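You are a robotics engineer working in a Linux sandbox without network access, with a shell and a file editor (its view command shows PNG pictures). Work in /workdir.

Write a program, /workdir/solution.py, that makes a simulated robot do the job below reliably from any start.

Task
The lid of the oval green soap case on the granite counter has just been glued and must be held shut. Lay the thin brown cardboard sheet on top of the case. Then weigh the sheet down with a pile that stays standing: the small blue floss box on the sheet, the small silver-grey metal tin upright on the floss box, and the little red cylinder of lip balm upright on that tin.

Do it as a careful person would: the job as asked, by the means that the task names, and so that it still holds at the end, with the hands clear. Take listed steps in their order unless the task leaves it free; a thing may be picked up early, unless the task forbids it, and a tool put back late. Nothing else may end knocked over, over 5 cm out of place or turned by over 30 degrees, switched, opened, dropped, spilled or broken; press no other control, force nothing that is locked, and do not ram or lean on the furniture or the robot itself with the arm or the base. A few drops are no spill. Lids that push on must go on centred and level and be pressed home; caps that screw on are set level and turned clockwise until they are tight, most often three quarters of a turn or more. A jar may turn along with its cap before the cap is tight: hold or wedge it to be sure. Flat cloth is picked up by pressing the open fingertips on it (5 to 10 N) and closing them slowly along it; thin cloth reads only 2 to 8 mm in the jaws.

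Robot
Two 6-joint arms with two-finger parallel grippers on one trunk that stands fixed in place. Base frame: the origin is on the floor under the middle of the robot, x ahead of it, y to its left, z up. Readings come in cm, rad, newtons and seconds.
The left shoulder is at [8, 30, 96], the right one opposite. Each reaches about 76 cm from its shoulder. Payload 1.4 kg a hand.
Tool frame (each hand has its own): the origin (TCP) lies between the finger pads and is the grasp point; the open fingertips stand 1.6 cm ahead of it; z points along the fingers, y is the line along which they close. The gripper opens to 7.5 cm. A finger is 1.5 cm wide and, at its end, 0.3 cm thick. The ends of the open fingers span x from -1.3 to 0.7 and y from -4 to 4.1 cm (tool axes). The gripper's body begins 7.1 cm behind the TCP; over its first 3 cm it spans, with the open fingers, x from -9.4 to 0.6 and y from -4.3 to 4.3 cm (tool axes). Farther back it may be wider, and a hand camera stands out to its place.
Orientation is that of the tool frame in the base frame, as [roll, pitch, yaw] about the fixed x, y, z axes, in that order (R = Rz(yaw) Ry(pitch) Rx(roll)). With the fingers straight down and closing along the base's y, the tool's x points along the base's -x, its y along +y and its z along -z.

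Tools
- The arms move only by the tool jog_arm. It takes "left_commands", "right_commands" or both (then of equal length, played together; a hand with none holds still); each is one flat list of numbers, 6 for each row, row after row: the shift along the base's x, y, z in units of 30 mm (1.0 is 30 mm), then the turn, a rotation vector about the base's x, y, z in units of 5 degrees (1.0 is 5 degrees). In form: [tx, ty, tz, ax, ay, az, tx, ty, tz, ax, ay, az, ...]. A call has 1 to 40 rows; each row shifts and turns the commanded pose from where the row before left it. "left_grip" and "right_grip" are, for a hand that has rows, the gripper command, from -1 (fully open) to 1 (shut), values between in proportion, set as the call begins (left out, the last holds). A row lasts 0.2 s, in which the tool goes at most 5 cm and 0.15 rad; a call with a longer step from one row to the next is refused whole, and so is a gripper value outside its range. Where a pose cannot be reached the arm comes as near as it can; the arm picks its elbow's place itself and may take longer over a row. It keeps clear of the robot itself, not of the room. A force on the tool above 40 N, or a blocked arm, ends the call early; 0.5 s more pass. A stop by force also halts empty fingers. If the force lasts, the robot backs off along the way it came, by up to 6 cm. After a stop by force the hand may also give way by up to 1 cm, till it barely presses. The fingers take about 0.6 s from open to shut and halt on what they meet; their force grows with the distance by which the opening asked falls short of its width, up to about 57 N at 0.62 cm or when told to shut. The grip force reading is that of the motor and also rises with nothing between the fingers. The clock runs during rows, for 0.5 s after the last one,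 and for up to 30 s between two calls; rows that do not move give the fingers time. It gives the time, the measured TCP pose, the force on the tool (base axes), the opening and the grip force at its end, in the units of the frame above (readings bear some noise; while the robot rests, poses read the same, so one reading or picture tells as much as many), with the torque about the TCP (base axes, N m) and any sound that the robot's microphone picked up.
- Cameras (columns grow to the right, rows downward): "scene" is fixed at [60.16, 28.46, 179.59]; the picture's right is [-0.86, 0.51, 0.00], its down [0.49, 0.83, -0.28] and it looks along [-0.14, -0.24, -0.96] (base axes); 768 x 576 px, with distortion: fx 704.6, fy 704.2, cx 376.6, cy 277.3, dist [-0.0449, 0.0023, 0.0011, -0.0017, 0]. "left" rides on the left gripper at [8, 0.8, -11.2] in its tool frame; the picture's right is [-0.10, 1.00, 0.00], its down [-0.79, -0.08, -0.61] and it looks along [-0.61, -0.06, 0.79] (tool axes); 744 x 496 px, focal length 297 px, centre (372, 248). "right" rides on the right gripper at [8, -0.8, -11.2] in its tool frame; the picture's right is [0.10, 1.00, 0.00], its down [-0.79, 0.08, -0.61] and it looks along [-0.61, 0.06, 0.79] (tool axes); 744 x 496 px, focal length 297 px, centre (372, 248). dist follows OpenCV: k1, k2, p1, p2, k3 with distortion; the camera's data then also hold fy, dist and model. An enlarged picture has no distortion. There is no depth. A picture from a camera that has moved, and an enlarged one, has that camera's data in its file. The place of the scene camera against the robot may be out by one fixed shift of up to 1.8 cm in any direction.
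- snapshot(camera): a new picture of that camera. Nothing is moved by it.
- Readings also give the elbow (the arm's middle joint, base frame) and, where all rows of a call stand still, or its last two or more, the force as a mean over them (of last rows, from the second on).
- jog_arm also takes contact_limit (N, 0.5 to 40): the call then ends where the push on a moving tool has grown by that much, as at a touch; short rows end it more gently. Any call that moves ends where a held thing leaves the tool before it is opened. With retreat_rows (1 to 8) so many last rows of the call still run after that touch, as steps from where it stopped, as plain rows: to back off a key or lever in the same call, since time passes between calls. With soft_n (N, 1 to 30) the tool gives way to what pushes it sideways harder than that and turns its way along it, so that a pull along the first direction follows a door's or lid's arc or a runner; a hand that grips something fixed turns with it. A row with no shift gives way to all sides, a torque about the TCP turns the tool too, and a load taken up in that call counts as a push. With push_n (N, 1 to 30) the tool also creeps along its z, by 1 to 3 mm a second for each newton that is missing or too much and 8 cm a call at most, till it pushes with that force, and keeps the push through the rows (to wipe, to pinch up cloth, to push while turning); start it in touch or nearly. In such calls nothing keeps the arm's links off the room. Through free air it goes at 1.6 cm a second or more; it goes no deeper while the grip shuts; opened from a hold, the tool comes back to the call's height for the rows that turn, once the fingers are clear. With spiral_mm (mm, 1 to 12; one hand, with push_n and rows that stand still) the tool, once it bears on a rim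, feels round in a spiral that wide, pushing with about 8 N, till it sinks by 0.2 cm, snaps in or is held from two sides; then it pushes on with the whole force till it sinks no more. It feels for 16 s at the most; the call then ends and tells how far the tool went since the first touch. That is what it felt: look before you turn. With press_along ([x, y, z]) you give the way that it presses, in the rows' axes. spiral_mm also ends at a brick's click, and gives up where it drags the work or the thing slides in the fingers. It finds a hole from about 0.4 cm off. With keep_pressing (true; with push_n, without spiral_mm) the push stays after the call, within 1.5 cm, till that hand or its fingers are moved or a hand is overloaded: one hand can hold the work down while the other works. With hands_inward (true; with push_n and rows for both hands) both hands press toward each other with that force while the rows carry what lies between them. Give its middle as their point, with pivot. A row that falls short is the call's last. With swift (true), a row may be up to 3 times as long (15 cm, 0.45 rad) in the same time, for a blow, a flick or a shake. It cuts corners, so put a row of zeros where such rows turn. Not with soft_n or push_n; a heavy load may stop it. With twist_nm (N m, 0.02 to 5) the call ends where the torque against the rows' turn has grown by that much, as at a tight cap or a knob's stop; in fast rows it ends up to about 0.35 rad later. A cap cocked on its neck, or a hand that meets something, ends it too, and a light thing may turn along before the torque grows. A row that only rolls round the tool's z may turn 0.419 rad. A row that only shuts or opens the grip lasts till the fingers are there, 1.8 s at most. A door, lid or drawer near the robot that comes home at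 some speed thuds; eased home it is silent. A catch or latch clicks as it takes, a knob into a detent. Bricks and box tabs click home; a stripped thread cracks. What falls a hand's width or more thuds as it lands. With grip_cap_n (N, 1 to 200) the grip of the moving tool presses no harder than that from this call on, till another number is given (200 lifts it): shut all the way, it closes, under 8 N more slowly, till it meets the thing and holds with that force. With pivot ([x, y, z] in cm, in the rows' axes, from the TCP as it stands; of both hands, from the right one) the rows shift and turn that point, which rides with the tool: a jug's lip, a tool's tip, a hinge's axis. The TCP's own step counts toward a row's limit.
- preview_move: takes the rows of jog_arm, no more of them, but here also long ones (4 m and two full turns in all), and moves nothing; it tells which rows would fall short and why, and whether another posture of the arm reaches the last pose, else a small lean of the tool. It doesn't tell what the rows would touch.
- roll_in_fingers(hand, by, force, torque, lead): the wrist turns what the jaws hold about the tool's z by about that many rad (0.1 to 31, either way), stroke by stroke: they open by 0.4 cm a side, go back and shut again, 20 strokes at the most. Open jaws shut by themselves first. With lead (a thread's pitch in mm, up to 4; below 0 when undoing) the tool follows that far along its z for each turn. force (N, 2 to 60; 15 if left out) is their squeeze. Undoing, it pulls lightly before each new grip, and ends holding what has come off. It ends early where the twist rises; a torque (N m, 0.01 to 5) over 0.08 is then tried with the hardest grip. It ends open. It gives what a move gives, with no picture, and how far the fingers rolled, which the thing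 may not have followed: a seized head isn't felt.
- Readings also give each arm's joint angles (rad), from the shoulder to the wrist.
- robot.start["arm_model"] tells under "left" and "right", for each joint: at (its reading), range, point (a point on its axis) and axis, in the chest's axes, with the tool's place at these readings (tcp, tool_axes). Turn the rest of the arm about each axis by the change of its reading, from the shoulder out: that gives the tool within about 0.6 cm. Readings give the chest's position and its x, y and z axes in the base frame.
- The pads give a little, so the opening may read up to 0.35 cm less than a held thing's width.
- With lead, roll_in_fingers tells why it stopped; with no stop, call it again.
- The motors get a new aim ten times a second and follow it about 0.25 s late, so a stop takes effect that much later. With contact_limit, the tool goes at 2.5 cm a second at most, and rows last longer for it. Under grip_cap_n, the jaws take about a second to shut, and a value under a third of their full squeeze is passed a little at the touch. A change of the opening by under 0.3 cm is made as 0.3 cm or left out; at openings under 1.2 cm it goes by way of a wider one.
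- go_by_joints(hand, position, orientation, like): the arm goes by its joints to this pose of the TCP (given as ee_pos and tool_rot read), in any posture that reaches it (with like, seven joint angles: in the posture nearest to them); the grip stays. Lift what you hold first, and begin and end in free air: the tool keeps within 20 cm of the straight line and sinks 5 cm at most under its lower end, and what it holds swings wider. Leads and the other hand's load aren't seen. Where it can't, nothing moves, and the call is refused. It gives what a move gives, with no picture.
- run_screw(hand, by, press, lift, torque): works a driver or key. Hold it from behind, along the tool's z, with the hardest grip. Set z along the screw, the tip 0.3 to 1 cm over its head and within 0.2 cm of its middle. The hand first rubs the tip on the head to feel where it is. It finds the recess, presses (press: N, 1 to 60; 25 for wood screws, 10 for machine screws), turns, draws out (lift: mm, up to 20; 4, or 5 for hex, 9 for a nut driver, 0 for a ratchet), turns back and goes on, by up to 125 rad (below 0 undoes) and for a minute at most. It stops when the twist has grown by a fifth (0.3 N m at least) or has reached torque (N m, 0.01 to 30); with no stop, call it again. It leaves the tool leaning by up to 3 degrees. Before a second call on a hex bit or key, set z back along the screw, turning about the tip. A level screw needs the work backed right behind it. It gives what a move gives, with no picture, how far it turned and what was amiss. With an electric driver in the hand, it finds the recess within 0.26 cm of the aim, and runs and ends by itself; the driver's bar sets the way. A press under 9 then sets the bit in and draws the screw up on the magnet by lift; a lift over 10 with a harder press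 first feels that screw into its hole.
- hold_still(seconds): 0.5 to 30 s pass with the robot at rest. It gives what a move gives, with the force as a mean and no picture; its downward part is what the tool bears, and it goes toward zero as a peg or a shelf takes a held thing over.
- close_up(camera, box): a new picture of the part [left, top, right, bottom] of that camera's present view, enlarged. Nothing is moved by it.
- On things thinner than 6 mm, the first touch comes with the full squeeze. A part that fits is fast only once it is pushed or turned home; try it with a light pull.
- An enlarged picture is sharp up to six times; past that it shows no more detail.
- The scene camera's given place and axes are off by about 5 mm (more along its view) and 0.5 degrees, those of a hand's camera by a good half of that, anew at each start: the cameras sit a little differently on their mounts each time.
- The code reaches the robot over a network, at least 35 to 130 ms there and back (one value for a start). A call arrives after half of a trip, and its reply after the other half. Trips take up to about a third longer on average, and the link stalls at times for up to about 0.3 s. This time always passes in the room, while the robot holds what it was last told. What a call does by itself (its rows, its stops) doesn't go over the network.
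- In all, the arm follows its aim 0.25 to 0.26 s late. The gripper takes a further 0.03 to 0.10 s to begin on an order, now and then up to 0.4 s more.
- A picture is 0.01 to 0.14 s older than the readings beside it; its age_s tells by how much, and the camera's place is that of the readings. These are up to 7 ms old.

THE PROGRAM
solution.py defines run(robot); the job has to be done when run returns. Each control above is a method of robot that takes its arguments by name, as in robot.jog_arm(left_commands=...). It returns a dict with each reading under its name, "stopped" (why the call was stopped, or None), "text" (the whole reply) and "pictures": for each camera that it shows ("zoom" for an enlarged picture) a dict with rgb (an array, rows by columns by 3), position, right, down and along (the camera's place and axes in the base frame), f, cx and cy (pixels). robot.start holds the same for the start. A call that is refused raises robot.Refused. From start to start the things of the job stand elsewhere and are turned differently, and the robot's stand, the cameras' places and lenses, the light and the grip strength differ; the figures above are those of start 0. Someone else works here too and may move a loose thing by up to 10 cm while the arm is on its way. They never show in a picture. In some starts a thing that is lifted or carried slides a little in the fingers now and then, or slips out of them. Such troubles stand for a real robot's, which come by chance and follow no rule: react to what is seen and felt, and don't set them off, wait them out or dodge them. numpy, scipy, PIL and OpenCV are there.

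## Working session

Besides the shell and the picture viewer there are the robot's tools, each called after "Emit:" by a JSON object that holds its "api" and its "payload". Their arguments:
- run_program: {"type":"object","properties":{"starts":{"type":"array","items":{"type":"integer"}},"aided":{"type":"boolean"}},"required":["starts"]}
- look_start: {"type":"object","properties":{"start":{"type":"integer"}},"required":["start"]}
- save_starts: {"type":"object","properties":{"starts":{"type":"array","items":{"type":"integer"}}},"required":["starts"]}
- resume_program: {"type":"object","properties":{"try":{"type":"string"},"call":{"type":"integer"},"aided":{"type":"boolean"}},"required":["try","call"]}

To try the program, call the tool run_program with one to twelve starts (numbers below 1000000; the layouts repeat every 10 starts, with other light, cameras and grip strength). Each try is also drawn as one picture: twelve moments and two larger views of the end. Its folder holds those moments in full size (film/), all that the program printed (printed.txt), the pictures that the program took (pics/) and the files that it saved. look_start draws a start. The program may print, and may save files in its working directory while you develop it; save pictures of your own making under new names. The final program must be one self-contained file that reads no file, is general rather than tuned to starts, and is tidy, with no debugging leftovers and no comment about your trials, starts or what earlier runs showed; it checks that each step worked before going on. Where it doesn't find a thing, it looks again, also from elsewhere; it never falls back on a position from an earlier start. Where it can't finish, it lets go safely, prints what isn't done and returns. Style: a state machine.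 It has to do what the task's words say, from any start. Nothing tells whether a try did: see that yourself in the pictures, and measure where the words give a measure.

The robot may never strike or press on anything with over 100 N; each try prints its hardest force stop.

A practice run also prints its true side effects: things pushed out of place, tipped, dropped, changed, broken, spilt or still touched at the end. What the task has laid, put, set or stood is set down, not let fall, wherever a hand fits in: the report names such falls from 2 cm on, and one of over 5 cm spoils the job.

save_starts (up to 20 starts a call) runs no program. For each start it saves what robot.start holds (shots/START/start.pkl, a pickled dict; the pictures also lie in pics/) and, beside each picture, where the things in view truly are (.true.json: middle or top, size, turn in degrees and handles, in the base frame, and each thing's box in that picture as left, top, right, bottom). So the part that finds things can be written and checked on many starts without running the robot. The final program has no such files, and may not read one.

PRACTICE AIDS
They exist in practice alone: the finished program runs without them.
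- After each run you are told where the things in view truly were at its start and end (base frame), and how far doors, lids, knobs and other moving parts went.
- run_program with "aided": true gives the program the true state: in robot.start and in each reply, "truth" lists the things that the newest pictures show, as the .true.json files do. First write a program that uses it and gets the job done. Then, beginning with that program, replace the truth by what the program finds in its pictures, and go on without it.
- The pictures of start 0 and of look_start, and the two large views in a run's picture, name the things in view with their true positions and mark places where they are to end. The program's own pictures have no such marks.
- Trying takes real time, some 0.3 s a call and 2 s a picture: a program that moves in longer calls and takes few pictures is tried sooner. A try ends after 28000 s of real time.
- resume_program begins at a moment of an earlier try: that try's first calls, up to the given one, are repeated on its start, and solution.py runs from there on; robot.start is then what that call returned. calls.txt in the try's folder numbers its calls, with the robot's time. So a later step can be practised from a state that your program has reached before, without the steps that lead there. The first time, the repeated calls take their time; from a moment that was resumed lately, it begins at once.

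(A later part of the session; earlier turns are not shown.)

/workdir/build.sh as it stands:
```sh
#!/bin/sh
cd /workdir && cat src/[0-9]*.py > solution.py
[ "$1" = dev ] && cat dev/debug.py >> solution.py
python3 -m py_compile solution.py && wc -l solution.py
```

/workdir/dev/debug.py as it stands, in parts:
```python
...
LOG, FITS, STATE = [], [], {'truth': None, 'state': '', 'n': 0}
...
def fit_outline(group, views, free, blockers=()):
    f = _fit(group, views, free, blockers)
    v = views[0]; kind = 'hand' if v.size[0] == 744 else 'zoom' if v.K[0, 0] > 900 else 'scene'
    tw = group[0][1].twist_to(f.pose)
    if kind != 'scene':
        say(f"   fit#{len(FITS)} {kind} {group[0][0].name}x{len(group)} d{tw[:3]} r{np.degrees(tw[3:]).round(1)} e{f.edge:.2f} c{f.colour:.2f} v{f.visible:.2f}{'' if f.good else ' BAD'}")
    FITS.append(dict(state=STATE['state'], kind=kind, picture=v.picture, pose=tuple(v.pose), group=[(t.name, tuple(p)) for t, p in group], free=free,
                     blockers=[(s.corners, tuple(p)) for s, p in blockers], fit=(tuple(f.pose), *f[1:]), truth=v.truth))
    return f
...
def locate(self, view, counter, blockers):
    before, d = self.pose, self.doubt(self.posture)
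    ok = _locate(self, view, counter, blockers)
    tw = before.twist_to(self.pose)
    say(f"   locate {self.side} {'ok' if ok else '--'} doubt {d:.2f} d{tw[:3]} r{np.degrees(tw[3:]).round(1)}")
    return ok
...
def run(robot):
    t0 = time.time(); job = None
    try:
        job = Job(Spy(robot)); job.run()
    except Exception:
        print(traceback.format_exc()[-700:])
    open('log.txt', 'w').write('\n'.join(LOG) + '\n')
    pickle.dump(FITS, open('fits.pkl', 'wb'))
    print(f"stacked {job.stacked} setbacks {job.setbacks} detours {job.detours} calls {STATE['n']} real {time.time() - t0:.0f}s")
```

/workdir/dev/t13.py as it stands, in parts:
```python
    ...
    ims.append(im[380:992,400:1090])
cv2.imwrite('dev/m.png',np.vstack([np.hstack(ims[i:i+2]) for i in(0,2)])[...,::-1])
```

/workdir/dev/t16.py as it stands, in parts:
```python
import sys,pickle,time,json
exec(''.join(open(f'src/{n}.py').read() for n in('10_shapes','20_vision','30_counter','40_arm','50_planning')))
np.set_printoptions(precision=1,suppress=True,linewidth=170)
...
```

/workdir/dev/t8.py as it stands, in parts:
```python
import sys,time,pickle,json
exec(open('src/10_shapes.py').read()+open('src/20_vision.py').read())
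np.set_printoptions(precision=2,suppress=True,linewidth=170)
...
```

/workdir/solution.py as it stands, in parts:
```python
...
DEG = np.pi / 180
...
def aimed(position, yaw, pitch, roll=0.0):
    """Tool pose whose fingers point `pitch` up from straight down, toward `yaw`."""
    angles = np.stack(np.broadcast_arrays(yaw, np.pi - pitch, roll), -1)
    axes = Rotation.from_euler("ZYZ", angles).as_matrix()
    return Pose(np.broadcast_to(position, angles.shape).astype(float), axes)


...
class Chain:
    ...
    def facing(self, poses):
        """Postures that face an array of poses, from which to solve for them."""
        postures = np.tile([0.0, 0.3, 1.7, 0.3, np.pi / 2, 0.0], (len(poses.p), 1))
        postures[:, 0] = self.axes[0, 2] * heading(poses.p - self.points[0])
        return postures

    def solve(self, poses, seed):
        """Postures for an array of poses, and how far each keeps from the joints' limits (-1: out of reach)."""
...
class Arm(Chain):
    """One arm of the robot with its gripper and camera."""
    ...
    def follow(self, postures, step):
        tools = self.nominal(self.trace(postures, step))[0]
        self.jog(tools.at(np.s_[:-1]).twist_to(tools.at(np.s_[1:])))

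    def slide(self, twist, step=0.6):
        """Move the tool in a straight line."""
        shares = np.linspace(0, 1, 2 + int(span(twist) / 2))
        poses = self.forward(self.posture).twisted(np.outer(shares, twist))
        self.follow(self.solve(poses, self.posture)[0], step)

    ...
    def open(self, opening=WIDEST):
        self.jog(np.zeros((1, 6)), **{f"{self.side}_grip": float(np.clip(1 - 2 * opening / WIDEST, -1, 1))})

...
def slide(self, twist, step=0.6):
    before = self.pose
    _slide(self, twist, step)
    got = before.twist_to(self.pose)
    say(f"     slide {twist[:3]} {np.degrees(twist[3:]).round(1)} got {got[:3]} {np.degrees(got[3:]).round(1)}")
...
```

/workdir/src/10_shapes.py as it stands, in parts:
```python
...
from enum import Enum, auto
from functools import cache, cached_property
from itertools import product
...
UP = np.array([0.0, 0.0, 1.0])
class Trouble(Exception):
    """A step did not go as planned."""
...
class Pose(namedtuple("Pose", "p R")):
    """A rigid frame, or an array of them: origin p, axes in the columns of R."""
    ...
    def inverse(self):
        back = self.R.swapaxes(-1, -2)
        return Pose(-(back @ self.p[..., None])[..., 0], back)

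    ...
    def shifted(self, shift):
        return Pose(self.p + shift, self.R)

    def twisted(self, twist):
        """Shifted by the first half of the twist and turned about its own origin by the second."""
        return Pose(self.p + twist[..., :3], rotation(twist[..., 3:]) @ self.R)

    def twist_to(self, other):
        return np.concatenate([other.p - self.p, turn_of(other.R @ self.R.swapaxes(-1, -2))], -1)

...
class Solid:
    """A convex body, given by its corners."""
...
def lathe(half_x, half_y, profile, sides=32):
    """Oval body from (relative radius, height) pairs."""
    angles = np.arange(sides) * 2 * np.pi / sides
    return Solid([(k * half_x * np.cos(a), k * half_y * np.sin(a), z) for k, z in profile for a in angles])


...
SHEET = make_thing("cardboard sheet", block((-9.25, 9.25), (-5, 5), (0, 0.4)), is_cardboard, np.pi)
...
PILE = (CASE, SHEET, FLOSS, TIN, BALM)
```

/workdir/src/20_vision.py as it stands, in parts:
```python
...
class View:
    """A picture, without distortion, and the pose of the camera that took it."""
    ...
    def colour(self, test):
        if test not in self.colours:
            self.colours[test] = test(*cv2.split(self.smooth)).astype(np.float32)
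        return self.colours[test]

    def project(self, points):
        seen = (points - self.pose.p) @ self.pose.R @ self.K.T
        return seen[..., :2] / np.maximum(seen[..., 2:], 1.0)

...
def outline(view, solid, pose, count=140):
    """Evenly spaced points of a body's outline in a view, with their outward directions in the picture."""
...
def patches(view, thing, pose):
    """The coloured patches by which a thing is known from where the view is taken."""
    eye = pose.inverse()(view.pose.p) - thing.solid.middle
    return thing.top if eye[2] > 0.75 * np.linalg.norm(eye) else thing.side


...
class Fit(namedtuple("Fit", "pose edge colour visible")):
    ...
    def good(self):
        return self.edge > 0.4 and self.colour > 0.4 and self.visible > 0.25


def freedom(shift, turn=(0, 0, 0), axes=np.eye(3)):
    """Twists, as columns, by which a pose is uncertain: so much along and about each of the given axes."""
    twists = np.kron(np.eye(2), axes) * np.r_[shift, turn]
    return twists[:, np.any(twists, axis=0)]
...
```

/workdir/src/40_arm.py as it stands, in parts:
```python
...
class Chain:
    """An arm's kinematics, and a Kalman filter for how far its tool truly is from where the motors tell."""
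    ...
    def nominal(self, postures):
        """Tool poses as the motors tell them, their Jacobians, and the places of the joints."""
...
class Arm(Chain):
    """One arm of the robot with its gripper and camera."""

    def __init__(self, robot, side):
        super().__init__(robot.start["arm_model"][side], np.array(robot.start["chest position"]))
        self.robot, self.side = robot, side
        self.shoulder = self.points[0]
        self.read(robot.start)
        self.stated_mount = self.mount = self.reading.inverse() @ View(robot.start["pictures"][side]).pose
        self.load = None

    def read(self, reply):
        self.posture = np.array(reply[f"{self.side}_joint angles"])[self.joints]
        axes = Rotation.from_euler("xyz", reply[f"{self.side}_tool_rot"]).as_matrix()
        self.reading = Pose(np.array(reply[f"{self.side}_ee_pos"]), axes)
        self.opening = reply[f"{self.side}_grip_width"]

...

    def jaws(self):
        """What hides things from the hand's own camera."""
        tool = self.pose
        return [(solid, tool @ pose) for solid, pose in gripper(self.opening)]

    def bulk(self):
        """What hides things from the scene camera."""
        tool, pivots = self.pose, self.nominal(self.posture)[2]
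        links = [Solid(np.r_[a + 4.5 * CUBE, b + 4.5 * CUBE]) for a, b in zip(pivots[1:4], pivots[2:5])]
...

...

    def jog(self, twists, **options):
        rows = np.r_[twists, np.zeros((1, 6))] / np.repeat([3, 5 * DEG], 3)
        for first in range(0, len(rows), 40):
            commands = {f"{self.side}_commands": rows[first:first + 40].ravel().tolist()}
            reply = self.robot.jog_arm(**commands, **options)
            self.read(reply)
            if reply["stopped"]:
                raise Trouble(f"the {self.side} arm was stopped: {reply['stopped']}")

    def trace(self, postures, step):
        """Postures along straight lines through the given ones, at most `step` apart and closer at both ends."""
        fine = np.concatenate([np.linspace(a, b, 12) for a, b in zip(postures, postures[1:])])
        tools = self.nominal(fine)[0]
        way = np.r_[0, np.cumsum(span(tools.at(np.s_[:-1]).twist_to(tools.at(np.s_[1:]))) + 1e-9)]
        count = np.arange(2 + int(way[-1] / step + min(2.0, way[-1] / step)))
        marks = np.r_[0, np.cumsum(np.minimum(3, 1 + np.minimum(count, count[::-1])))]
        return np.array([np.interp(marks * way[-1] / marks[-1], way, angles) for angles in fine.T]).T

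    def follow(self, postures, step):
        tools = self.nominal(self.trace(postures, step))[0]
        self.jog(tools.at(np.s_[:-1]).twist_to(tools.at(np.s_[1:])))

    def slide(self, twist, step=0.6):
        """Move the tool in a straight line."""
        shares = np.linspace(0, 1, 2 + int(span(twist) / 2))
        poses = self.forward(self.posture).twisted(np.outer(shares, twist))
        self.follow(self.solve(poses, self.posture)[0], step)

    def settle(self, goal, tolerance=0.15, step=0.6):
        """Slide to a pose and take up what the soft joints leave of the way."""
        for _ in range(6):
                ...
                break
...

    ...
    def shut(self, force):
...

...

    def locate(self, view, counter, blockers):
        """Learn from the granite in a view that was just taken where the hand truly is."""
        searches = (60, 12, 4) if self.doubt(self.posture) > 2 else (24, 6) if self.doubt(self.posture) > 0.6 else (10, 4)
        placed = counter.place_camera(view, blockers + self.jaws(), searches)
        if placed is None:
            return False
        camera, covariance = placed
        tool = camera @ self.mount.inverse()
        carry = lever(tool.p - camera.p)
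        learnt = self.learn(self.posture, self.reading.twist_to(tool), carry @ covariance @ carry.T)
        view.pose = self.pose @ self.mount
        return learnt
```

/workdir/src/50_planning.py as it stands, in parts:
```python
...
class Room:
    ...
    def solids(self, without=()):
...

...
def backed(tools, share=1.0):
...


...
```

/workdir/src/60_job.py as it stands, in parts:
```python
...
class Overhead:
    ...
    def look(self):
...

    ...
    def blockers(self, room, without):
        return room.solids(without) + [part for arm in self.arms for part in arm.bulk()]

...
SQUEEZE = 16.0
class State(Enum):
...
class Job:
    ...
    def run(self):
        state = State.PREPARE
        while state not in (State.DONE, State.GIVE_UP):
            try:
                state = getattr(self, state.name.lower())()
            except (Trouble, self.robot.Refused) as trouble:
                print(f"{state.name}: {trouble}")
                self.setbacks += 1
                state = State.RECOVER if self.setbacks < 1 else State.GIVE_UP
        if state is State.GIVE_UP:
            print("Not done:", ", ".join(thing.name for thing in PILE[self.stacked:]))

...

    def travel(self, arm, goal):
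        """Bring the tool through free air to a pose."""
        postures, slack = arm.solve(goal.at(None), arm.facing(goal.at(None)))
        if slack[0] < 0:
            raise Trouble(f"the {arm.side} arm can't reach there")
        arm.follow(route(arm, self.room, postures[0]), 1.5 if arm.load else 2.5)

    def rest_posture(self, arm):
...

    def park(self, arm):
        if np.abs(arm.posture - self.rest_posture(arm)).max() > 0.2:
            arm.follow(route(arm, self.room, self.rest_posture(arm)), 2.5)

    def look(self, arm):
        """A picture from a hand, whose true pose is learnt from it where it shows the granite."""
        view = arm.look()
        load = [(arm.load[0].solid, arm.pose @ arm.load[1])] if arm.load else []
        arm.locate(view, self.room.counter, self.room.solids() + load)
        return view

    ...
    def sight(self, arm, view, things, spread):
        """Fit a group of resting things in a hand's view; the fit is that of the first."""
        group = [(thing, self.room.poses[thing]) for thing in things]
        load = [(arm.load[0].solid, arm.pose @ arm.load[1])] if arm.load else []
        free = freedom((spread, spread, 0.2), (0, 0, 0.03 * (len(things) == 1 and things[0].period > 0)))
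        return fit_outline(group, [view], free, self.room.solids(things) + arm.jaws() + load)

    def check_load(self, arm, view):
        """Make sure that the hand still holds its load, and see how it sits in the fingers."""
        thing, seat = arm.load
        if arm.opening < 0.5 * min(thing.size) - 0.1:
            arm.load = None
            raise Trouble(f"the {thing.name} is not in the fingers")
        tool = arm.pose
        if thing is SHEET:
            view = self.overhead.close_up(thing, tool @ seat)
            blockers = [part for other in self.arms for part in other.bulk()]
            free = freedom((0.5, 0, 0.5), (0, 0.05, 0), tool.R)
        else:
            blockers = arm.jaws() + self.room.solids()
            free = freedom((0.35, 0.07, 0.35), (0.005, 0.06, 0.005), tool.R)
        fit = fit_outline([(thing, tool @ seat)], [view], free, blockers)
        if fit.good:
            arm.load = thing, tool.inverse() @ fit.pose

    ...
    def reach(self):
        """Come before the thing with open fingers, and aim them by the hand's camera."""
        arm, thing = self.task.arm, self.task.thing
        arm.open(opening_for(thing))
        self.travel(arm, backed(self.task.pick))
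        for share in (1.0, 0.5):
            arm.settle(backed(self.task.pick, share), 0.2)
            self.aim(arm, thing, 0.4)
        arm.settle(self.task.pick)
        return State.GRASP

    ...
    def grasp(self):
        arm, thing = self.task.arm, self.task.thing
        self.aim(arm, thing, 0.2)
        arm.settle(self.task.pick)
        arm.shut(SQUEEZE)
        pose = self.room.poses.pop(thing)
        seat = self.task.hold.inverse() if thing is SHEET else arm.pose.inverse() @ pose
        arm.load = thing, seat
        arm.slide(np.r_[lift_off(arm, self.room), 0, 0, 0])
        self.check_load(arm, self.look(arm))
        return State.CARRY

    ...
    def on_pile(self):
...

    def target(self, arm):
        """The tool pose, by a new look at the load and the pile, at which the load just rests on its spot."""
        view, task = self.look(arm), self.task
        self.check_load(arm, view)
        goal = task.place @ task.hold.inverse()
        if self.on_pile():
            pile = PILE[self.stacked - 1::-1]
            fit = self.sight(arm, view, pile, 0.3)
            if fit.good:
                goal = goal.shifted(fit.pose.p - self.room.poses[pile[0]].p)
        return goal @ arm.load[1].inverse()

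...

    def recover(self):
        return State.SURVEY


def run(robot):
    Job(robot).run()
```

```bash
cd /workdir && sed -n '/^PLAN/,$p' runs/009_start1/log.txt | grep -v "zoom.*\(case\|balm\)" | sed 's/\([ \[-]\)0\./\1./g; s/  */ /g' | cut -c1-130
```

```text
PLAN call 44 t=80
 cardboard sheet right merit -1.91 hold [-7.5 5. .2] yaw 20>44 pitch 78 spot [65.59 10.81 88.67]
REACH call 44 t=80
 slide [.32 .22 .05] [ . .2 -.6] got [.42 .37 .04] [ .5 .2 -.5]
 locate right -- doubt .65 d[. . .] r[. . .]
 slide [ 3.11 .94 -.68] [-.6 -.1 -.2] got [ 2.96 1.05 -.24] [ .2 -.4 -.5]
 slide [ .15 -.11 -.45] [-.8 .3 .3] got [ .25 -.24 -.71] [-1.2 .6 .4]
 slide [-.1 .13 .26] [ .4 -.3 -. ] got [-.11 .09 .03] [.1 . .1]
 slide [.01 .03 .23] [ .3 -.3 -.2] got [ .01 -.03 .07] [ .1 -.2 -.4]
 locate right -- doubt .63 d[. . .] r[. . .]
 slide [ 3.17 1.17 -.55] [ .2 -.2 .2] got [ 2.98 1.19 -.1 ] [ .5 -.9 .1]
 slide [ .19 -.02 -.45] [-.4 .7 .1] got [ .24 .01 -.45] [-.6 .7 .5]
GRASP call 55 t=105
 locate right -- doubt .62 d[. . .] r[. . .]
 slide [-. -1.5 2. ] [. . .] got [-.2 -1.47 .78] [-1.7 .9 .4]
 locate right -- doubt .61 d[. . .] r[. . .]
 fit#43 zoom cardboard sheetx1 d[-.01 -.14 .01] r[.1 . .4] e0.93 c0.98 v0.99
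 opening .35
CARRY call 60 t=112
ALIGN call 61 t=118
 locate right -- doubt .58 d[. . .] r[. . .]
 fit#44 zoom cardboard sheetx1 d[ .4 .02 -.02] r[-. -. -.2] e0.77 c0.98 v0.99
 fit#45 hand soap casex1 d[-.17 -.32 -.29] r[ . . -.] e0.33 c0.98 v0.78 BAD
 slide [-.31 .14 -.99] [.8 .1 .6] got [-.23 .05 -1.29] [-.1 .2 .5]
 slide [-.07 .09 .29] [ .9 -.2 . ] got [-.05 .02 .08] [ .9 -.5 .3]
 slide [-.03 .06 .21] [ . .3 -.3] got [-.03 .04 -.01] [.1 .2 . ]
 slide [.01 .02 .22] [-.1 .1 -.3] got [ .09 -.01 -.02] [-. .2 -.4]
 slide [-.09 .03 .24] [-.1 -. .1] got [-.04 .07 -.03] [-.1 .2 . ]
 slide [-.05 -.04 .27] [-. -.3 .1] got [ .02 -.05 .03] [. . .]
 locate right -- doubt .60 d[. . .] r[. . .]
 fit#46 zoom cardboard sheetx1 d[ .14 -.19 . ] r[-. -. -.2] e0.82 c0.99 v0.99
 fit#47 hand soap casex1 d[ .18 .16 -.38] r[ . . -.4] e0.33 c0.99 v0.85 BAD
 slide [-.21 .15 -.53] [-. -.4 .3] got [-.23 .02 -.1 ] [-. -.3 .1]
 slide [ .02 .13 -.44] [ . -.1 .2] got [-.09 .19 .07] [ .2 -.4 . ]
 slide [ .11 -.06 -.51] [-.2 .3 .2] got [ .01 -.08 -.14] [. . .3]
 slide [ .1 .02 -.37] [-.2 .3 -.2] got [ .05 .07 -.46] [-.1 .3 -.1]
 locate right ok doubt .60 d[ .59 .3 -.02] r[.1 .3 .1]
 fit#48 zoom cardboard sheetx1 d[-.55 -.3 .03] r[-. -. -.] e0.82 c0.99 v0.98
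 fit#49 hand soap casex1 d[-.09 -.01 .01] r[. . .3] e0.57 c0.94 v0.86
SET_DOWN call 77 t=132
 slide [-.11 -.12 -.63] [-.1 -.2 -.1] got [-.02 -.11 -.48] [-.4 . -. ]
 slide [-.1 -.01 -.63] [ .1 -.2 -.1] got [ . -. -.19] [ .3 -1.1 -.4]
 slide [-.1 -.01 -.48] [-.1 .3 .1] got [-.07 -.02 -.53] [-.1 .2 . ]
 locate right ok doubt .26 d[.05 .01 .02] r[ . . -.]
 fit#50 zoom cardboard sheetx1 d[-.04 -.02 . ] r[. . .] e0.82 c0.99 v0.98
 fit#51 hand soap casex1 d[ .32 .29 -.2 ] r[ . . -.3] e0.55 c0.99 v0.88
RELEASE call 82 t=138
 slide [-4.97 -4.91 .33] [. . .] got [-5.05 -4.75 -1.33] [-.3 1.6 -.1]
 locate right -- doubt .23 d[. . .] r[. . .]
SURVEY call 86 t=144
 fit#52 zoom cardboard sheetx1 d[-. -. .] r[ . . -.1] e0.82 c1.00 v1.00
 fit#56 zoom floss boxx1 d[-. .04 . ] r[ . . -.1] e0.50 c0.91 v1.00
 fit#60 zoom tinx1 d[.2 .06 . ] r[. . .] e0.59 c1.00 v1.00
PLAN call 92 t=151
 tin left merit -.22 hold [. . 5.2] yaw 50>-25 pitch 45 spot [48.4 10.04 84.67]
REACH call 92 t=151
 slide [ .33 .09 -.03] [ .6 -.3 .2] got [ .36 .07 -.04] [ .4 -.3 .3]
 locate left ok doubt .27 d[.04 .09 .05] r[-. -.1 -. ]
 fit#63 hand tinx1 d[ .36 -.39 -.16] r[. . .] e0.25 c0.05 v0.89 BAD
 slide [ 1.57 1.75 -2.59] [ .1 .1 -. ] got [ 1.97 1.69 -2.08] [ .3 -.9 .4]
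 slide [-.4 .05 -.51] [-.1 1. -.5] got [-.34 .06 -.72] [ . 1.1 -.6]
 slide [-.06 -.01 .21] [-.2 -.1 .1] got [-.02 -.03 . ] [. . .]
 slide [-.04 .02 .21] [-.2 -.1 .1] got [-.12 -.01 -.07] [-.2 .3 -.1]
 slide [.08 .03 .27] [-. -.4 .2] got [-.04 .01 -.01] [-.1 -.1 .4]
 slide [.12 .02 .28] [ .1 -.3 -.1] got [.01 .03 .17] [.1 .1 . ]
 locate left ok doubt .19 d[ .04 -.06 -.03] r[-. -. -.1]
 fit#64 hand tinx1 d[-.33 -. -.02] r[. . .] e0.16 c0.05 v0.97 BAD
 slide [ 1.69 1.87 -2.42] [ . -.5 -.1] got [ 1.62 1.68 -1.75] [-. -.9 .1]
 slide [ .07 .19 -.67] [ . .4 -.3] got [ .43 .24 -.38] [-. -.4 -.4]
 slide [-.36 -.05 -.29] [.1 .8 .1] got [-.41 .04 -.5 ] [. .9 .1]
 slide [ .06 -.1 .21] [ . -. .] got [-.06 -.06 . ] [-.1 .2 -.2]
 slide [ .12 -.04 .21] [ .1 -.3 .2] got [ .06 -.08 .12] [-.1 -.2 .3]
GRASP call 108 t=206
 locate left ok doubt .16 d[ .02 .02 -.01] r[-. -. -.]
 fit#65 hand tinx1 d[ .41 -.42 -.13] r[. . .] e0.44 c0.09 v0.89 BAD
 slide [. . 2.] [. . .] got [-.14 . 1.16] [-. 1.1 . ]
 locate left ok doubt .12 d[ .01 .01 -.02] r[-. . -.]
 TROUBLE the tin is not in the fingers
```

```bash
cd /workdir && sed -n '1,4p;50,53p' runs/009_start1/calls.txt | cut -c1-260; ls runs/009_start1 | tr '\n' ' '
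cat > dev/exp_fric.py <<'EOF'

import pickle
def run(robot):
    log=[]; rng=np.random.default_rng(1)
    for side,sg in(('left',1),('right',-1)):
        a=Arm(robot,side); j=a.jog
        def jog(tw,a=a,j=j,**k):
            j(tw,**k); log.append((a.side,tw,a.posture.copy(),tuple(a.reading)))
        a.jog=jog; log.append((side,np.zeros((0,6)),a.posture.copy(),tuple(a.reading)))
        a.slide(np.array([-3,0,9.5,0,-10*DEG,0]),2.)
        for p,yaw,pitch,roll in(((30,sg*30,103),0,35,0),((45,sg*25,106),0,55,0),((60,sg*8,108),-sg*20,70,0),((38,sg*14,106),-sg*10,75,sg*80)):
            t=aimed([p],[yaw*DEG],pitch*DEG,roll*DEG); q=a.solve(t,a.facing(t))[0][0]
            a.follow(np.array([a.posture,q]),2.5)
            for k in range(9):
                d=rng.normal(size=6)*np.repeat([1,.02],3)*(1.5 if k%3==0 else .3); a.slide(d)
        t=aimed([(26,sg*30,102)],[0.],30*DEG); a.follow(np.array([a.posture,a.solve(t,a.facing(t))[0][0]]),2.5)
    pickle.dump(({k:v for k,v in robot.start.items() if k!='pictures'},log),open('fric.pkl','wb'))
EOF
cat src/10* src/20* src/30* src/40* dev/exp_fric.py > solution.py
```

```text
1 2.6 s jog_arm
2 5.4 s jog_arm
3 5.4 s snapshot
4 8.1 s jog_arm
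50 98.3 s jog_arm
51 99.6 s jog_arm
52 101.0 s jog_arm
53 101.0 s snapshot
calls.txt film film.png fits.pkl log.txt pics printed.txt solution.py 
```

Emit:
{"api": "run_program", "payload": {"starts": [9,4,1], "aided": true}}

```text
start 9: the program ran to its end; ended at 167 s after 84 calls; force stops 0; side effects: none; picture: runs/010_start9/film.png
truly, at the start (base frame, cm): cardboard sheet middle [55.5, 3.2, 86.2], turned -90.0 degrees; soap box middle [70.4, -4.5, 88.0], turned -109.0 degrees; floss box middle [60.5, 31.9, 87.5], turned -10.0 degrees; small tin middle [56.3, 21.9, 89.5], turned 6.0 degrees; lip balm middle [59.0, 14.1, 89.0], turned -90.0 degrees; body lotion bottle middle [60.0, 41.0, 93.3], turned -40.0 degrees; body lotion pump middle [59.7, 40.6, 103.0], slid to -0.0 (shut 0.0, open 1.3); hand wash bottle middle [67.5, 41.2, 91.8], turned -10.0 degrees; hand wash pump middle [67.4, 40.9, 100.0], slid to -0.0 (shut 0.0, open 1.3); soap tub middle [78.5, 38.6, 89.0], turned -90.0 degrees; round soap cake middle [78.5, 38.6, 90.5], turned -90.0 degrees
truly, at the end (base frame, cm): cardboard sheet middle [55.5, 3.2, 86.2], turned -90.0 degrees; soap box middle [70.4, -4.5, 88.0], turned -109.0 degrees; floss box middle [60.5, 31.9, 87.5], turned -10.0 degrees; small tin middle [56.3, 21.9, 89.5], turned 6.0 degrees; lip balm middle [59.0, 14.1, 89.0], turned -90.0 degrees; body lotion pump middle [59.7, 40.6, 103.0], slid to -0.0 (shut 0.0, open 1.3); body lotion bottle middle [60.0, 41.0, 93.3], turned -40.0 degrees; hand wash pump middle [67.4, 40.9, 100.0], slid to -0.0 (shut 0.0, open 1.3); hand wash bottle middle [67.5, 41.2, 91.8], turned -10.0 degrees
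truly, parts that move: body lotion pump slides from 0 (shut) to 13 (open) mm: -0 at the start, -0 to -0 on the way, -0 at the end; hand wash pump slides from 0 (shut) to 13 (open) mm: -0 at the start, -0 to -0 on the way, -0 at the end; washbasin tap turns from 0 (shut) to 120 (open) degrees: 0 at the start, 0 to 0 on the way, 0 at the end

start 4: the program ran to its end; ended at 165 s after 84 calls; force stops 0; side effects: none; picture: runs/010_start4/film.png
truly, at the start (base frame, cm): cardboard sheet middle [50.5, 18.2, 86.2], turned -90.0 degrees; soap box middle [63.4, 9.5, 88.0], turned 99.0 degrees; floss box middle [51.4, 46.1, 87.5], turned -104.0 degrees; small tin middle [55.4, 34.6, 89.5], turned 90.0 degrees; lip balm middle [54.0, 29.1, 89.0], turned -90.0 degrees; body lotion bottle middle [55.0, 56.0, 93.3], turned -40.0 degrees; body lotion pump middle [54.7, 55.6, 103.0], slid to -0.0 (shut 0.0, open 1.3); hand wash bottle middle [62.5, 56.2, 91.8], turned -10.0 degrees; lid middle [69.5, -45.2, 77.7], turned -100.0 degrees; hand wash pump middle [62.4, 55.9, 100.0], slid to -0.0 (shut 0.0, open 1.3); stand mirror glass middle [61.5, -37.5, 58.5], turned to 0.0 degrees (shut -30.0, open 45.0); wooden box middle [51.5, -48.2, 55.0], turned -87.0 degrees; soap tub middle [73.5, 53.6, 89.0], turned -90.0 degrees; round soap cake middle [73.5, 53.6, 90.5], turned -90.0 degrees; bag of rags middle [65.8, -54.8, 66.5]; cleaning alcohol bottle middle [69.5, -45.2, 64.4], turned -100.0 degrees
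truly, at the end (base frame, cm): cardboard sheet middle [50.5, 18.2, 86.2], turned -90.0 degrees; soap box middle [63.4, 9.5, 88.0], turned 99.0 degrees; floss box middle [51.4, 46.1, 87.5], turned -104.0 degrees; small tin middle [55.4, 34.6, 89.5], turned 90.0 degrees; lip balm middle [54.0, 29.1, 89.0], turned -90.0 degrees; body lotion pump middle [54.7, 55.6, 103.0], slid to -0.0 (shut 0.0, open 1.3); body lotion bottle middle [55.0, 56.0, 93.3], turned -40.0 degrees; hand wash pump middle [62.4, 55.9, 100.0], slid to -0.0 (shut 0.0, open 1.3)
truly, parts that move: body lotion pump slides from 0 (shut) to 13 (open) mm: -0 at the start, -0 to -0 on the way, -0 at the end; hand wash pump slides from 0 (shut) to 13 (open) mm: -0 at the start, -0 to -0 on the way, -0 at the end; stand mirror glass turns from -30 (shut) to 45 (open) degrees: 0 at the start, 0 to 0 on the way, 0 at the end

start 1: the program ran to its end; ended at 164 s after 84 calls; force stops 0; side effects: none; picture: runs/010_start1/film.png
truly, at the start (base frame, cm): cardboard sheet middle [45.5, 18.2, 86.2], turned -90.0 degrees; soap box middle [64.0, 10.1, 88.0], turned 179.0 degrees; floss box middle [53.3, 48.0, 87.5], turned -86.0 degrees; small tin middle [51.9, 36.1, 89.5], turned 13.0 degrees; lip balm middle [49.0, 29.1, 89.0], turned -90.0 degrees; body lotion bottle middle [50.0, 56.0, 93.3], turned -40.0 degrees; body lotion pump middle [49.7, 55.6, 103.0], slid to -0.0 (shut 0.0, open 1.3); hand wash bottle middle [57.5, 56.2, 91.8], turned -10.0 degrees; hand wash pump middle [57.4, 55.9, 100.0], slid to -0.0 (shut 0.0, open 1.3); stand mirror glass middle [56.5, -37.5, 58.5], turned to 0.0 degrees (shut -30.0, open 45.0); soap tub middle [68.5, 53.6, 89.0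], turned -90.0 degrees; round soap cake middle [68.5, 53.6, 90.5], turned -90.0 degrees; cleaning alcohol bottle middle [64.5, -45.2, 64.4], turned -100.0 degrees; bag of rags middle [60.8, -54.8, 66.5]; wooden box middle [46.5, -48.2, 55.0], turned -87.0 degrees; stand mirror middle [56.3, -37.5, 54.3], turned -82.0 degrees
truly, at the end (base frame, cm): cardboard sheet middle [45.5, 18.2, 86.2], turned -90.0 degrees; soap box middle [64.0, 10.1, 88.0], turned 179.0 degrees; floss box middle [53.3, 48.0, 87.5], turned -86.0 degrees; small tin middle [51.9, 36.1, 89.5], turned 13.0 degrees; lip balm middle [49.0, 29.1, 89.0], turned -90.0 degrees; body lotion pump middle [49.7, 55.6, 103.0], slid to -0.0 (shut 0.0, open 1.3); body lotion bottle middle [50.0, 56.0, 93.3], turned -40.0 degrees; hand wash pump middle [57.4, 55.9, 100.0], slid to -0.0 (shut 0.0, open 1.3); hand wash bottle middle [57.5, 56.2, 91.8], turned -10.0 degrees
truly, parts that move: body lotion pump slides from 0 (shut) to 13 (open) mm: -0 at the start, -0 to -0 on the way, -0 at the end; hand wash pump slides from 0 (shut) to 13 (open) mm: -0 at the start, -0 to -0 on the way, -0 at the end; stand mirror glass turns from -30 (shut) to 45 (open) degrees: 0 at the start, 0 to 0 on the way, 0 at the end; washbasin tap turns from 0 (shut) to 120 (open) degrees: 0 at the start, 0 to 0 on the way, 0 at the end
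```

```bash
cd /workdir && cat > dev/t18.py <<'EOF'
import sys,pickle
exec(''.join(open(f'src/{n}.py').read() for n in('10_shapes','20_vision','30_counter','40_arm')))
np.set_printoptions(precision=2,suppress=True,linewidth=170)
from PIL import Image,ImageDraw
im=Image.new('RGB',(1500,750),'white'); D=ImageDraw.Draw(im); data={}
for si,s in enumerate((9,4,1)):
    st,log=pickle.load(open(f'runs/010_start{s}/fric.pkl','rb'))
    for side,col in(('left','red'),('right','blue')):
        c=Chain(st['arm_model'][side],np.array(st['chest position'])); c.low[2]=.25; L=[l for l in log if l[0]==side]
        cmd=Pose(*L[0][3]); q0=L[0][2]; R=[]
        for _,tw,q,rd in L[1:]:
            for t in tw: cmd=cmd.twisted(t)
            off=np.linalg.solve(c.nominal(q)[1],Pose(*rd).twist_to(cmd)); R.append((q,q-q0,off)); q0=q
        data[s,side]=R
        for j in range(6):
            x0,y0=125+250*j,125+250*si; D.line([x0-115,y0,x0+115,y0],'grey'); D.line([x0,y0-115,x0,y0+115],'grey')
            for q,dq,off in R:
                x=x0+110*np.tanh(np.degrees(dq[j])/1.5); y=y0-60*np.degrees(off[j]); D.ellipse([x-2,y-2,x+2,y+2],col)
        dq=np.degrees([r[1] for r in R]); off=np.degrees([r[2] for r in R]); out=[]
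        for j in range(6):
            u,d=off[dq[:,j]>.2,j],off[dq[:,j]<-.2,j]; out.append(f"{u.mean():.2f}±{u.std():.2f}/{d.mean():.2f}±{d.std():.2f}")
        print(s,side[0],'  '.join(out).replace('0.','.'))
im.save('dev/m.png'); pickle.dump(data,open('dev/fric.pkl','wb'))
EOF
python3 dev/t18.py
```

```text
9 l .28±.23/-.16±.14  .54±.17/-.33±.40  .29±.21/-.62±.26  .40±.34/-.37±.27  .37±.26/-.28±.19  .36±.17/-.31±.15
9 r .12±.14/-.29±.17  .27±.30/-.36±.22  .42±.31/-.44±.22  .38±.40/-.54±.29  .14±.29/-.33±.23  .25±.23/-.30±.26
4 l .27±.17/-.12±.19  .47±.25/-.32±.24  .26±.26/-.64±.26  .35±.31/-.33±.34  .43±.19/-.18±.28  .37±.19/-.42±.18
4 r .16±.16/-.33±.14  .18±.21/-.46±.23  .46±.27/-.35±.21  .45±.30/-.48±.40  .23±.24/-.44±.23  .15±.21/-.39±.21
1 l .22±.13/-.12±.05  .43±.18/-.40±.29  .36±.31/-.56±.25  .35±.22/-.35±.21  .42±.20/-.21±.11  .30±.16/-.17±.16
1 r .22±.09/-.12±.16  .48±.23/-.41±.23  .30±.22/-.70±.20  .51±.44/-.38±.33  .28±.26/-.15±.28  .36±.12/-.21±.16
```

View /workdir/dev/m.png

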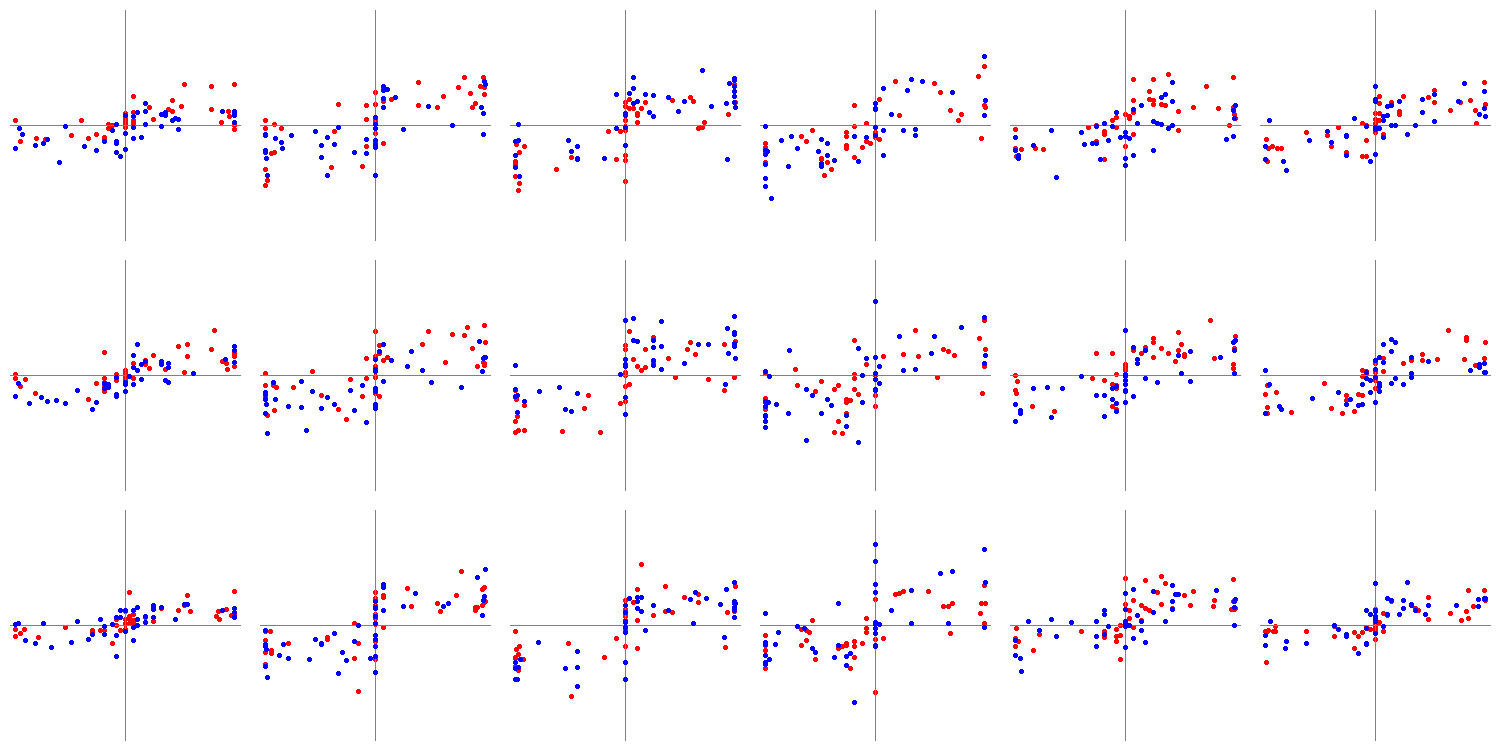

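```bash
cd /workdir && cat > dev/t19.py <<'EOF'
import sys,pickle
exec(''.join(open(f'src/{n}.py').read() for n in('10_shapes','20_vision','30_counter','40_arm')))
np.set_printoptions(precision=2,suppress=True,linewidth=170)
data=pickle.load(open('dev/fric.pkl','rb')); st,_=pickle.load(open('runs/010_start9/fric.pkl','rb'))
c=Chain(st['arm_model']['left'],np.array(st['chest position']))
Q=[];DQ=[];O=[];PO=[];K=[]
for k,R in enumerate(data.values()):
    for a,b in zip(R,R[1:]): Q.append(b[0]);DQ.append(b[1]);O.append(b[2]);PO.append(a[2]);K.append(k)
Q,DQ,O,PO,K=map(np.array,(Q,DQ,O,PO,K)); J=c.nominal(Q)[1]; C=DQ+O-PO   # commanded change
def rep(name,E):
    T=(J@E[...,None])[...,0]; print(name,'joint rms',np.degrees(E.std(0)),'xyz rms',T[:,:3].std(0),'max',abs(T[:,:3]).max(0))
rep('relative',O-PO); rep('absolute',O)
from scipy.optimize import least_squares
E=np.zeros_like(O); E2=E.copy()
for j in range(6):
    f=lambda p:np.degrees(np.clip(PO[:,j]+C[:,j],p[1]-p[0],p[1]+p[0])-O[:,j])
    p=least_squares(f,[.006,0]).x; E[:,j]=np.radians(f(p))
    g=lambda p:np.degrees(np.clip(PO[:,j]+C[:,j],p[1]-p[0],p[1]+p[0])+p[2]*PO[:,j]+p[3]*np.tanh(DQ[:,j]/.05)-O[:,j])
    p2=least_squares(g,[.006,0,0,0]).x; E2[:,j]=np.radians(g(p2)); print(j,np.degrees(p),np.degrees(p2[[0,1,3]]),p2[2].round(2))
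rep('play',E); rep('play+',E2)
print(np.corrcoef(E.T)); T=(J@E[...,None])[...,0]; print('auto',[np.corrcoef(E[1:,j],E[:-1,j])[0,1].round(2) for j in range(6)])
small=np.abs(C).max(1)<.02; print(small.sum(),np.degrees(E[small].std(0)),T[small,:3].std(0))
EOF
python3 dev/t19.py
```

```text
relative joint rms [0.27 0.54 0.66 0.59 0.41 0.38] xyz rms [0.19 0.14 0.38] max [0.59 0.45 1.16]
absolute joint rms [0.25 0.44 0.5  0.49 0.38 0.33] xyz rms [0.16 0.11 0.31] max [0.58 0.39 0.83]
0 [0.22 0.  ] [ 0.22 -0.01 -0.03] 0.21
1 [0.43 0.01] [ 0.48  0.01 -0.1 ] 0.03
2 [ 0.5  -0.07] [ 0.53 -0.07 -0.04] -0.01
3 [0.48 0.04] [ 0.53  0.04 -0.08] 0.0
4 [0.35 0.02] [ 0.37  0.01 -0.08] 0.11
5 [0.32 0.01] [ 0.36  0.01 -0.06] -0.01
play joint rms [0.15 0.22 0.21 0.29 0.22 0.17] xyz rms [0.07 0.07 0.17] max [0.24 0.23 0.59]
play+ joint rms [0.14 0.22 0.21 0.28 0.21 0.17] xyz rms [0.07 0.06 0.17] max [0.23 0.18 0.66]
[[ 1.    0.13 -0.14  0.09  0.77  0.47]
 [ 0.13  1.   -0.26 -0.04  0.12  0.16]
 [-0.14 -0.26  1.   -0.61 -0.11 -0.22]
 [ 0.09 -0.04 -0.61  1.    0.    0.17]
 [ 0.77  0.12 -0.11  0.    1.    0.46]
 [ 0.47  0.16 -0.22  0.17  0.46  1.  ]]
auto [np.float64(0.27), np.float64(0.34), np.float64(0.1), np.float64(0.05), np.float64(0.17), np.float64(0.08)]
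81 [0.15 0.19 0.16 0.26 0.2  0.14] [0.05 0.06 0.18]
```

```bash
cd /workdir && python3 - <<'EOF'
s=open('src/40_arm.py').read()
old=s[s.index("    def jog(self, twists, **options):"):s.index("    def trace(self")]
new='''    def jog(self, twists, **options):
        twists = np.r_[twists, np.zeros((1, 6))]
        for first in range(0, len(twists), 40):
            rows = twists[first:first + 40]
            commands = {f"{self.side}_commands": (rows / np.repeat([3, 5 * DEG], 3)).ravel().tolist()}
            reply = self.robot.jog_arm(**commands, **options)
            self.read(reply)
            fell_short = reply["stopped"] or "out of reach" in reply["text"]
            self.command = self.reading if fell_short else reduce(Pose.twisted, rows, self.command)
            if reply["stopped"]:
                raise Trouble(f"the {self.side} arm was stopped: {reply['stopped']}")

'''
s=s.replace(old,new)
old=s[s.index("    def follow(self, postures, step):"):s.index("    def slide(self")]
new='''    def follow(self, postures, step):
        """Go through postures, with each joint's command ahead by as much as friction holds the joint back."""
        tool, jacobian, _ = self.nominal(self.posture)
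        lag = np.linalg.lstsq(jacobian, self.reading.twist_to(self.command), rcond=1e-3)[0]
        postures, sense, aims = self.trace(postures, step), np.zeros(6), [self.command]
        for before, after in zip(postures, postures[1:]):
            sense = np.clip(sense + (after - before) / (0.08 * DEG), -1, 1)
            lead = np.where(sense * lag > self.FRICTION, lag, sense * self.FRICTION)
            aims.append(self.nominal(after + lead)[0].twisted(tool.twist_to(self.reading)))
        self.jog([before.twist_to(after) for before, after in zip(aims, aims[1:])])

'''
s=s.replace(old,new)
s=s.replace('''    """One arm of the robot with its gripper and camera."""
''','''    """One arm of the robot with its gripper and camera."""

    FRICTION = np.array([0.18, 0.36, 0.42, 0.4, 0.28, 0.26]) * DEG
''')
s=s.replace("        self.load = None\n","        self.command, self.load = self.reading, None\n",1)
open('src/40_arm.py','w').write(s)
s=open('src/10_shapes.py').read()
s=s.replace("import cache, cached_property","import cache, cached_property, reduce")
open('src/10_shapes.py','w').write(s)
EOF
cat > dev/lib.py <<'EOF'
import sys,pickle,time,json,glob
exec(''.join(open(f).read() for f in sorted(glob.glob('/workdir/src/[0-9]*.py'))))
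np.set_printoptions(precision=2,suppress=True,linewidth=190)
THINGS={t.name:t for t in PILE}
def load(run): return pickle.load(open(glob.glob(f'/workdir/runs/{run}*/fits.pkl')[0],'rb'))
def unpack(f):
    v=View(f['picture']); v.pose=Pose(*f['pose'])
    return [(THINGS[n],Pose(*p)) for n,p in f['group']],v,f['free'],[(Solid(c),Pose(*p)) for c,p in f['blockers']]
def draw(v,group,poses,size=(372,330),mask=None,zoom=None):
    im=v.rgb.copy() if mask is None else np.dstack([(v.colour(mask)*255).astype(np.uint8)]*3)
    c=v.project(group[0][1](group[0][0].solid.corners)); mid=(c.min(0)+c.max(0))/2; k=zoom or min(3,.62*min(size)/np.ptp(c,axis=0).max())
    sg=-1 if v.size[0]==744 else 1
    M=np.array([[sg*k,0,size[0]/2-sg*k*mid[0]],[0,sg*k,size[1]/2-sg*k*mid[1]]]); im=cv2.warpAffine(im,M,size)
    for pose,col in zip(poses,((255,255,0),(255,0,255))):
        for th,p in group:
            for so,_ in patches(v,th,p):
                for u in v.project(outline(v,so,pose@group[0][1].inverse()@p,60)[0]): cv2.circle(im,tuple(np.rint(M@np.r_[u,1]).astype(int)),1,col,-1)
    return im
def sheet(ims,cols=4,out='/workdir/dev/m.png'):
    ims=ims+[ims[0]*0]*(-len(ims)%cols)
    cv2.imwrite(out,np.vstack([np.hstack(ims[i:i+cols]) for i in range(0,len(ims),cols)])[...,::-1])
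EOF
cat > dev/show.py <<'EOF'
exec(open('/workdir/dev/lib.py').read())
ims=[]
for a in sys.argv[1:]:
    run,ks=a.split(':'); F=load(run)
    for k in ks.split(','):
        f=F[int(k.rstrip('mf'))]; g,v,free,bl=unpack(f)
        im=draw(v,g,[g[0][1],Pose(*f['fit'][0])],mask=patches(v,*g[0])[0][1] if 'm' in k else None,zoom=.6 if 'f' in k else None); cv2.putText(im,f'{run}:{k}',(3,14),0,.45,(255,255,255)); ims.append(im)
sheet(ims)
EOF
python3 dev/show.py 009:63f,64f,65f,49f
```

```text
(no output)
```

View /workdir/dev/m.png

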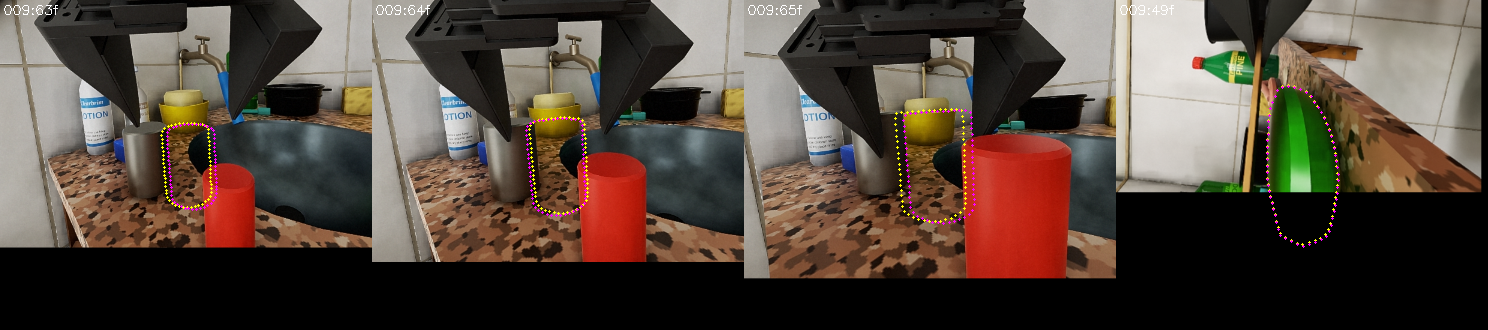

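```bash
cd /workdir && python3 - <<'EOF'
s=open('src/20_vision.py').read()
s=s.replace('''self.visible > 0.25
''','''self.visible > 0.25

    @property
    def gone(self):
        return self.visible > 0.5 and (self.colour < 0.35 or self.edge < 0.2)
''')
open('src/20_vision.py','w').write(s)

s=open('src/40_arm.py').read()
s=s.replace('''    def jaws(self):''','''    def held(self):
        return [(self.load[0].solid, self.pose @ self.load[1])] if self.load else []

    def jaws(self):''')
s=s.replace("blockers + self.jaws(), searches)","blockers + self.jaws() + self.held(), searches)")
open('src/40_arm.py','w').write(s)

s=open('src/60_job.py').read()
s=s.replace("for arm in self.arms for part in arm.bulk()]","for arm in self.arms for part in arm.bulk() + arm.held()]")
s=s.replace('''        load = [(arm.load[0].solid, arm.pose @ arm.load[1])] if arm.load else []
        arm.locate(view, self.room.counter, self.room.solids() + load)''','''        arm.locate(view, self.room.counter, self.room.solids())''')
s=s.replace('''        load = [(arm.load[0].solid, arm.pose @ arm.load[1])] if arm.load else []
''','').replace("arm.jaws() + load)","arm.jaws() + arm.held())")
s=s.replace("if self.setbacks < 1 else","if self.setbacks < 4 else")
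s=s.replace('''    def check_load(self, arm, view):''','''    def watch(self, arm):
        """A hand's view, after making sure by it and by the scene camera that nothing has been moved."""
        view, scene = self.look(arm), self.overhead.look()
        for thing, pose in self.room.poses.items():
            fits = self.sight(arm, view, [thing], 0.4), self.overhead.fit(scene, self.room, thing, pose)
            if any(fit.gone for fit in fits) and not any(fit.good for fit in fits):
                raise Trouble(f"the {thing.name} is no longer where it was")
        return view

    def check_load(self, arm, view):''')
old=s[s.index("        self.travel(arm, backed(self.task.pick))"):s.index("        arm.shut(SQUEEZE)")]
new='''        high = backed(self.task.pick)
        self.travel(arm, high.shifted(UP * max(0, self.room.counter.z + 11 - high.p[2])), exact=False)
        self.aim(arm, thing, 0.4)
        self.travel(arm, backed(self.task.pick))
        self.aim(arm, thing, 0.4)
        arm.settle(backed(self.task.pick, 0.55), 0.2)
        self.aim(arm, thing, 0.3)
        arm.settle(self.task.pick)
        return State.GRASP

    def aim(self, arm, thing, spread):
        fit = self.sight(arm, self.watch(arm), [thing], spread)
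        if fit.good and thing is not SHEET:
            self.task = self.task._replace(pick=fit.pose @ self.room.poses[thing].inverse() @ self.task.pick)
            self.room.poses[thing] = fit.pose

    def grasp(self):
        arm, thing = self.task.arm, self.task.thing
        self.aim(arm, thing, 0.2)
        arm.settle(self.task.pick)
'''
s=s.replace(old,new)
s=s.replace('''    def travel(self, arm, goal):
        """Bring the tool through free air to a pose."""''','''    def travel(self, arm, goal, exact=True):
        """Bring the tool through free air to a pose, or, if that need not be exact, as near as it comes."""''').replace("if slack[0] < 0:","if exact and slack[0] < 0:")
s=s.replace("view, task = self.look(arm), self.task","view, task = self.watch(arm), self.task")
s=s.replace("        if self.on_pile():\n            pile","        if self.on_pile() and task.thing is not SHEET:\n            pile")
s=s.replace('''    def recover(self):
        return State.SURVEY
''','''    def recover(self):
        """Back away from whatever went wrong; a load that is still held goes back to where it was taken from."""
        for arm in self.arms:
            if arm.load and arm.opening < 0.5 * min(arm.load[0].size) - 0.1:
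                arm.load = None
            if arm.load:
                self.task = self.task._replace(spot=self.origin)
                return State.CARRY
            if not self.parked(arm):
                arm.slide(arm.pose.twist_to(backed(arm.pose, 0.7).shifted(2 * UP)))
                arm.open()
        return State.SURVEY
''')
s=s.replace("        pose = self.room.poses.pop(thing)\n","        pose = self.room.poses.pop(thing)\n        self.origin = pose.p\n")
s=s.replace('''    def park(self, arm):
        if np.abs(arm.posture - self.rest_posture(arm)).max() > 0.2:''','''    def parked(self, arm):
        return np.abs(arm.posture - self.rest_posture(arm)).max() < 0.2

    def park(self, arm):
        if not self.parked(arm):''')
open('src/60_job.py','w').write(s)

s=open('dev/debug.py').read()
s=s.replace("    if kind != 'scene':\n","    if kind != 'scene' or f.gone and STATE['state'] not in ('prepare', 'survey'):\n")
s=s.replace("{'' if f.good else ' BAD'}","{'' if f.good else ' GONE' if f.gone else ' BAD'}")
s=s.replace("    pickle.dump(FITS, open('fits.pkl', 'wb'))\n","    pickle.dump(FITS, open('fits.pkl', 'wb'))\n    if job.room: pickle.dump({k: v for k, v in vars(job.room.counter).items() if k not in ('slab', 'corner')}, open('counter.pkl', 'wb'))\n")
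open('dev/debug.py','w').write(s)
EOF
./build.sh dev
```

```text
1522 solution.py
```

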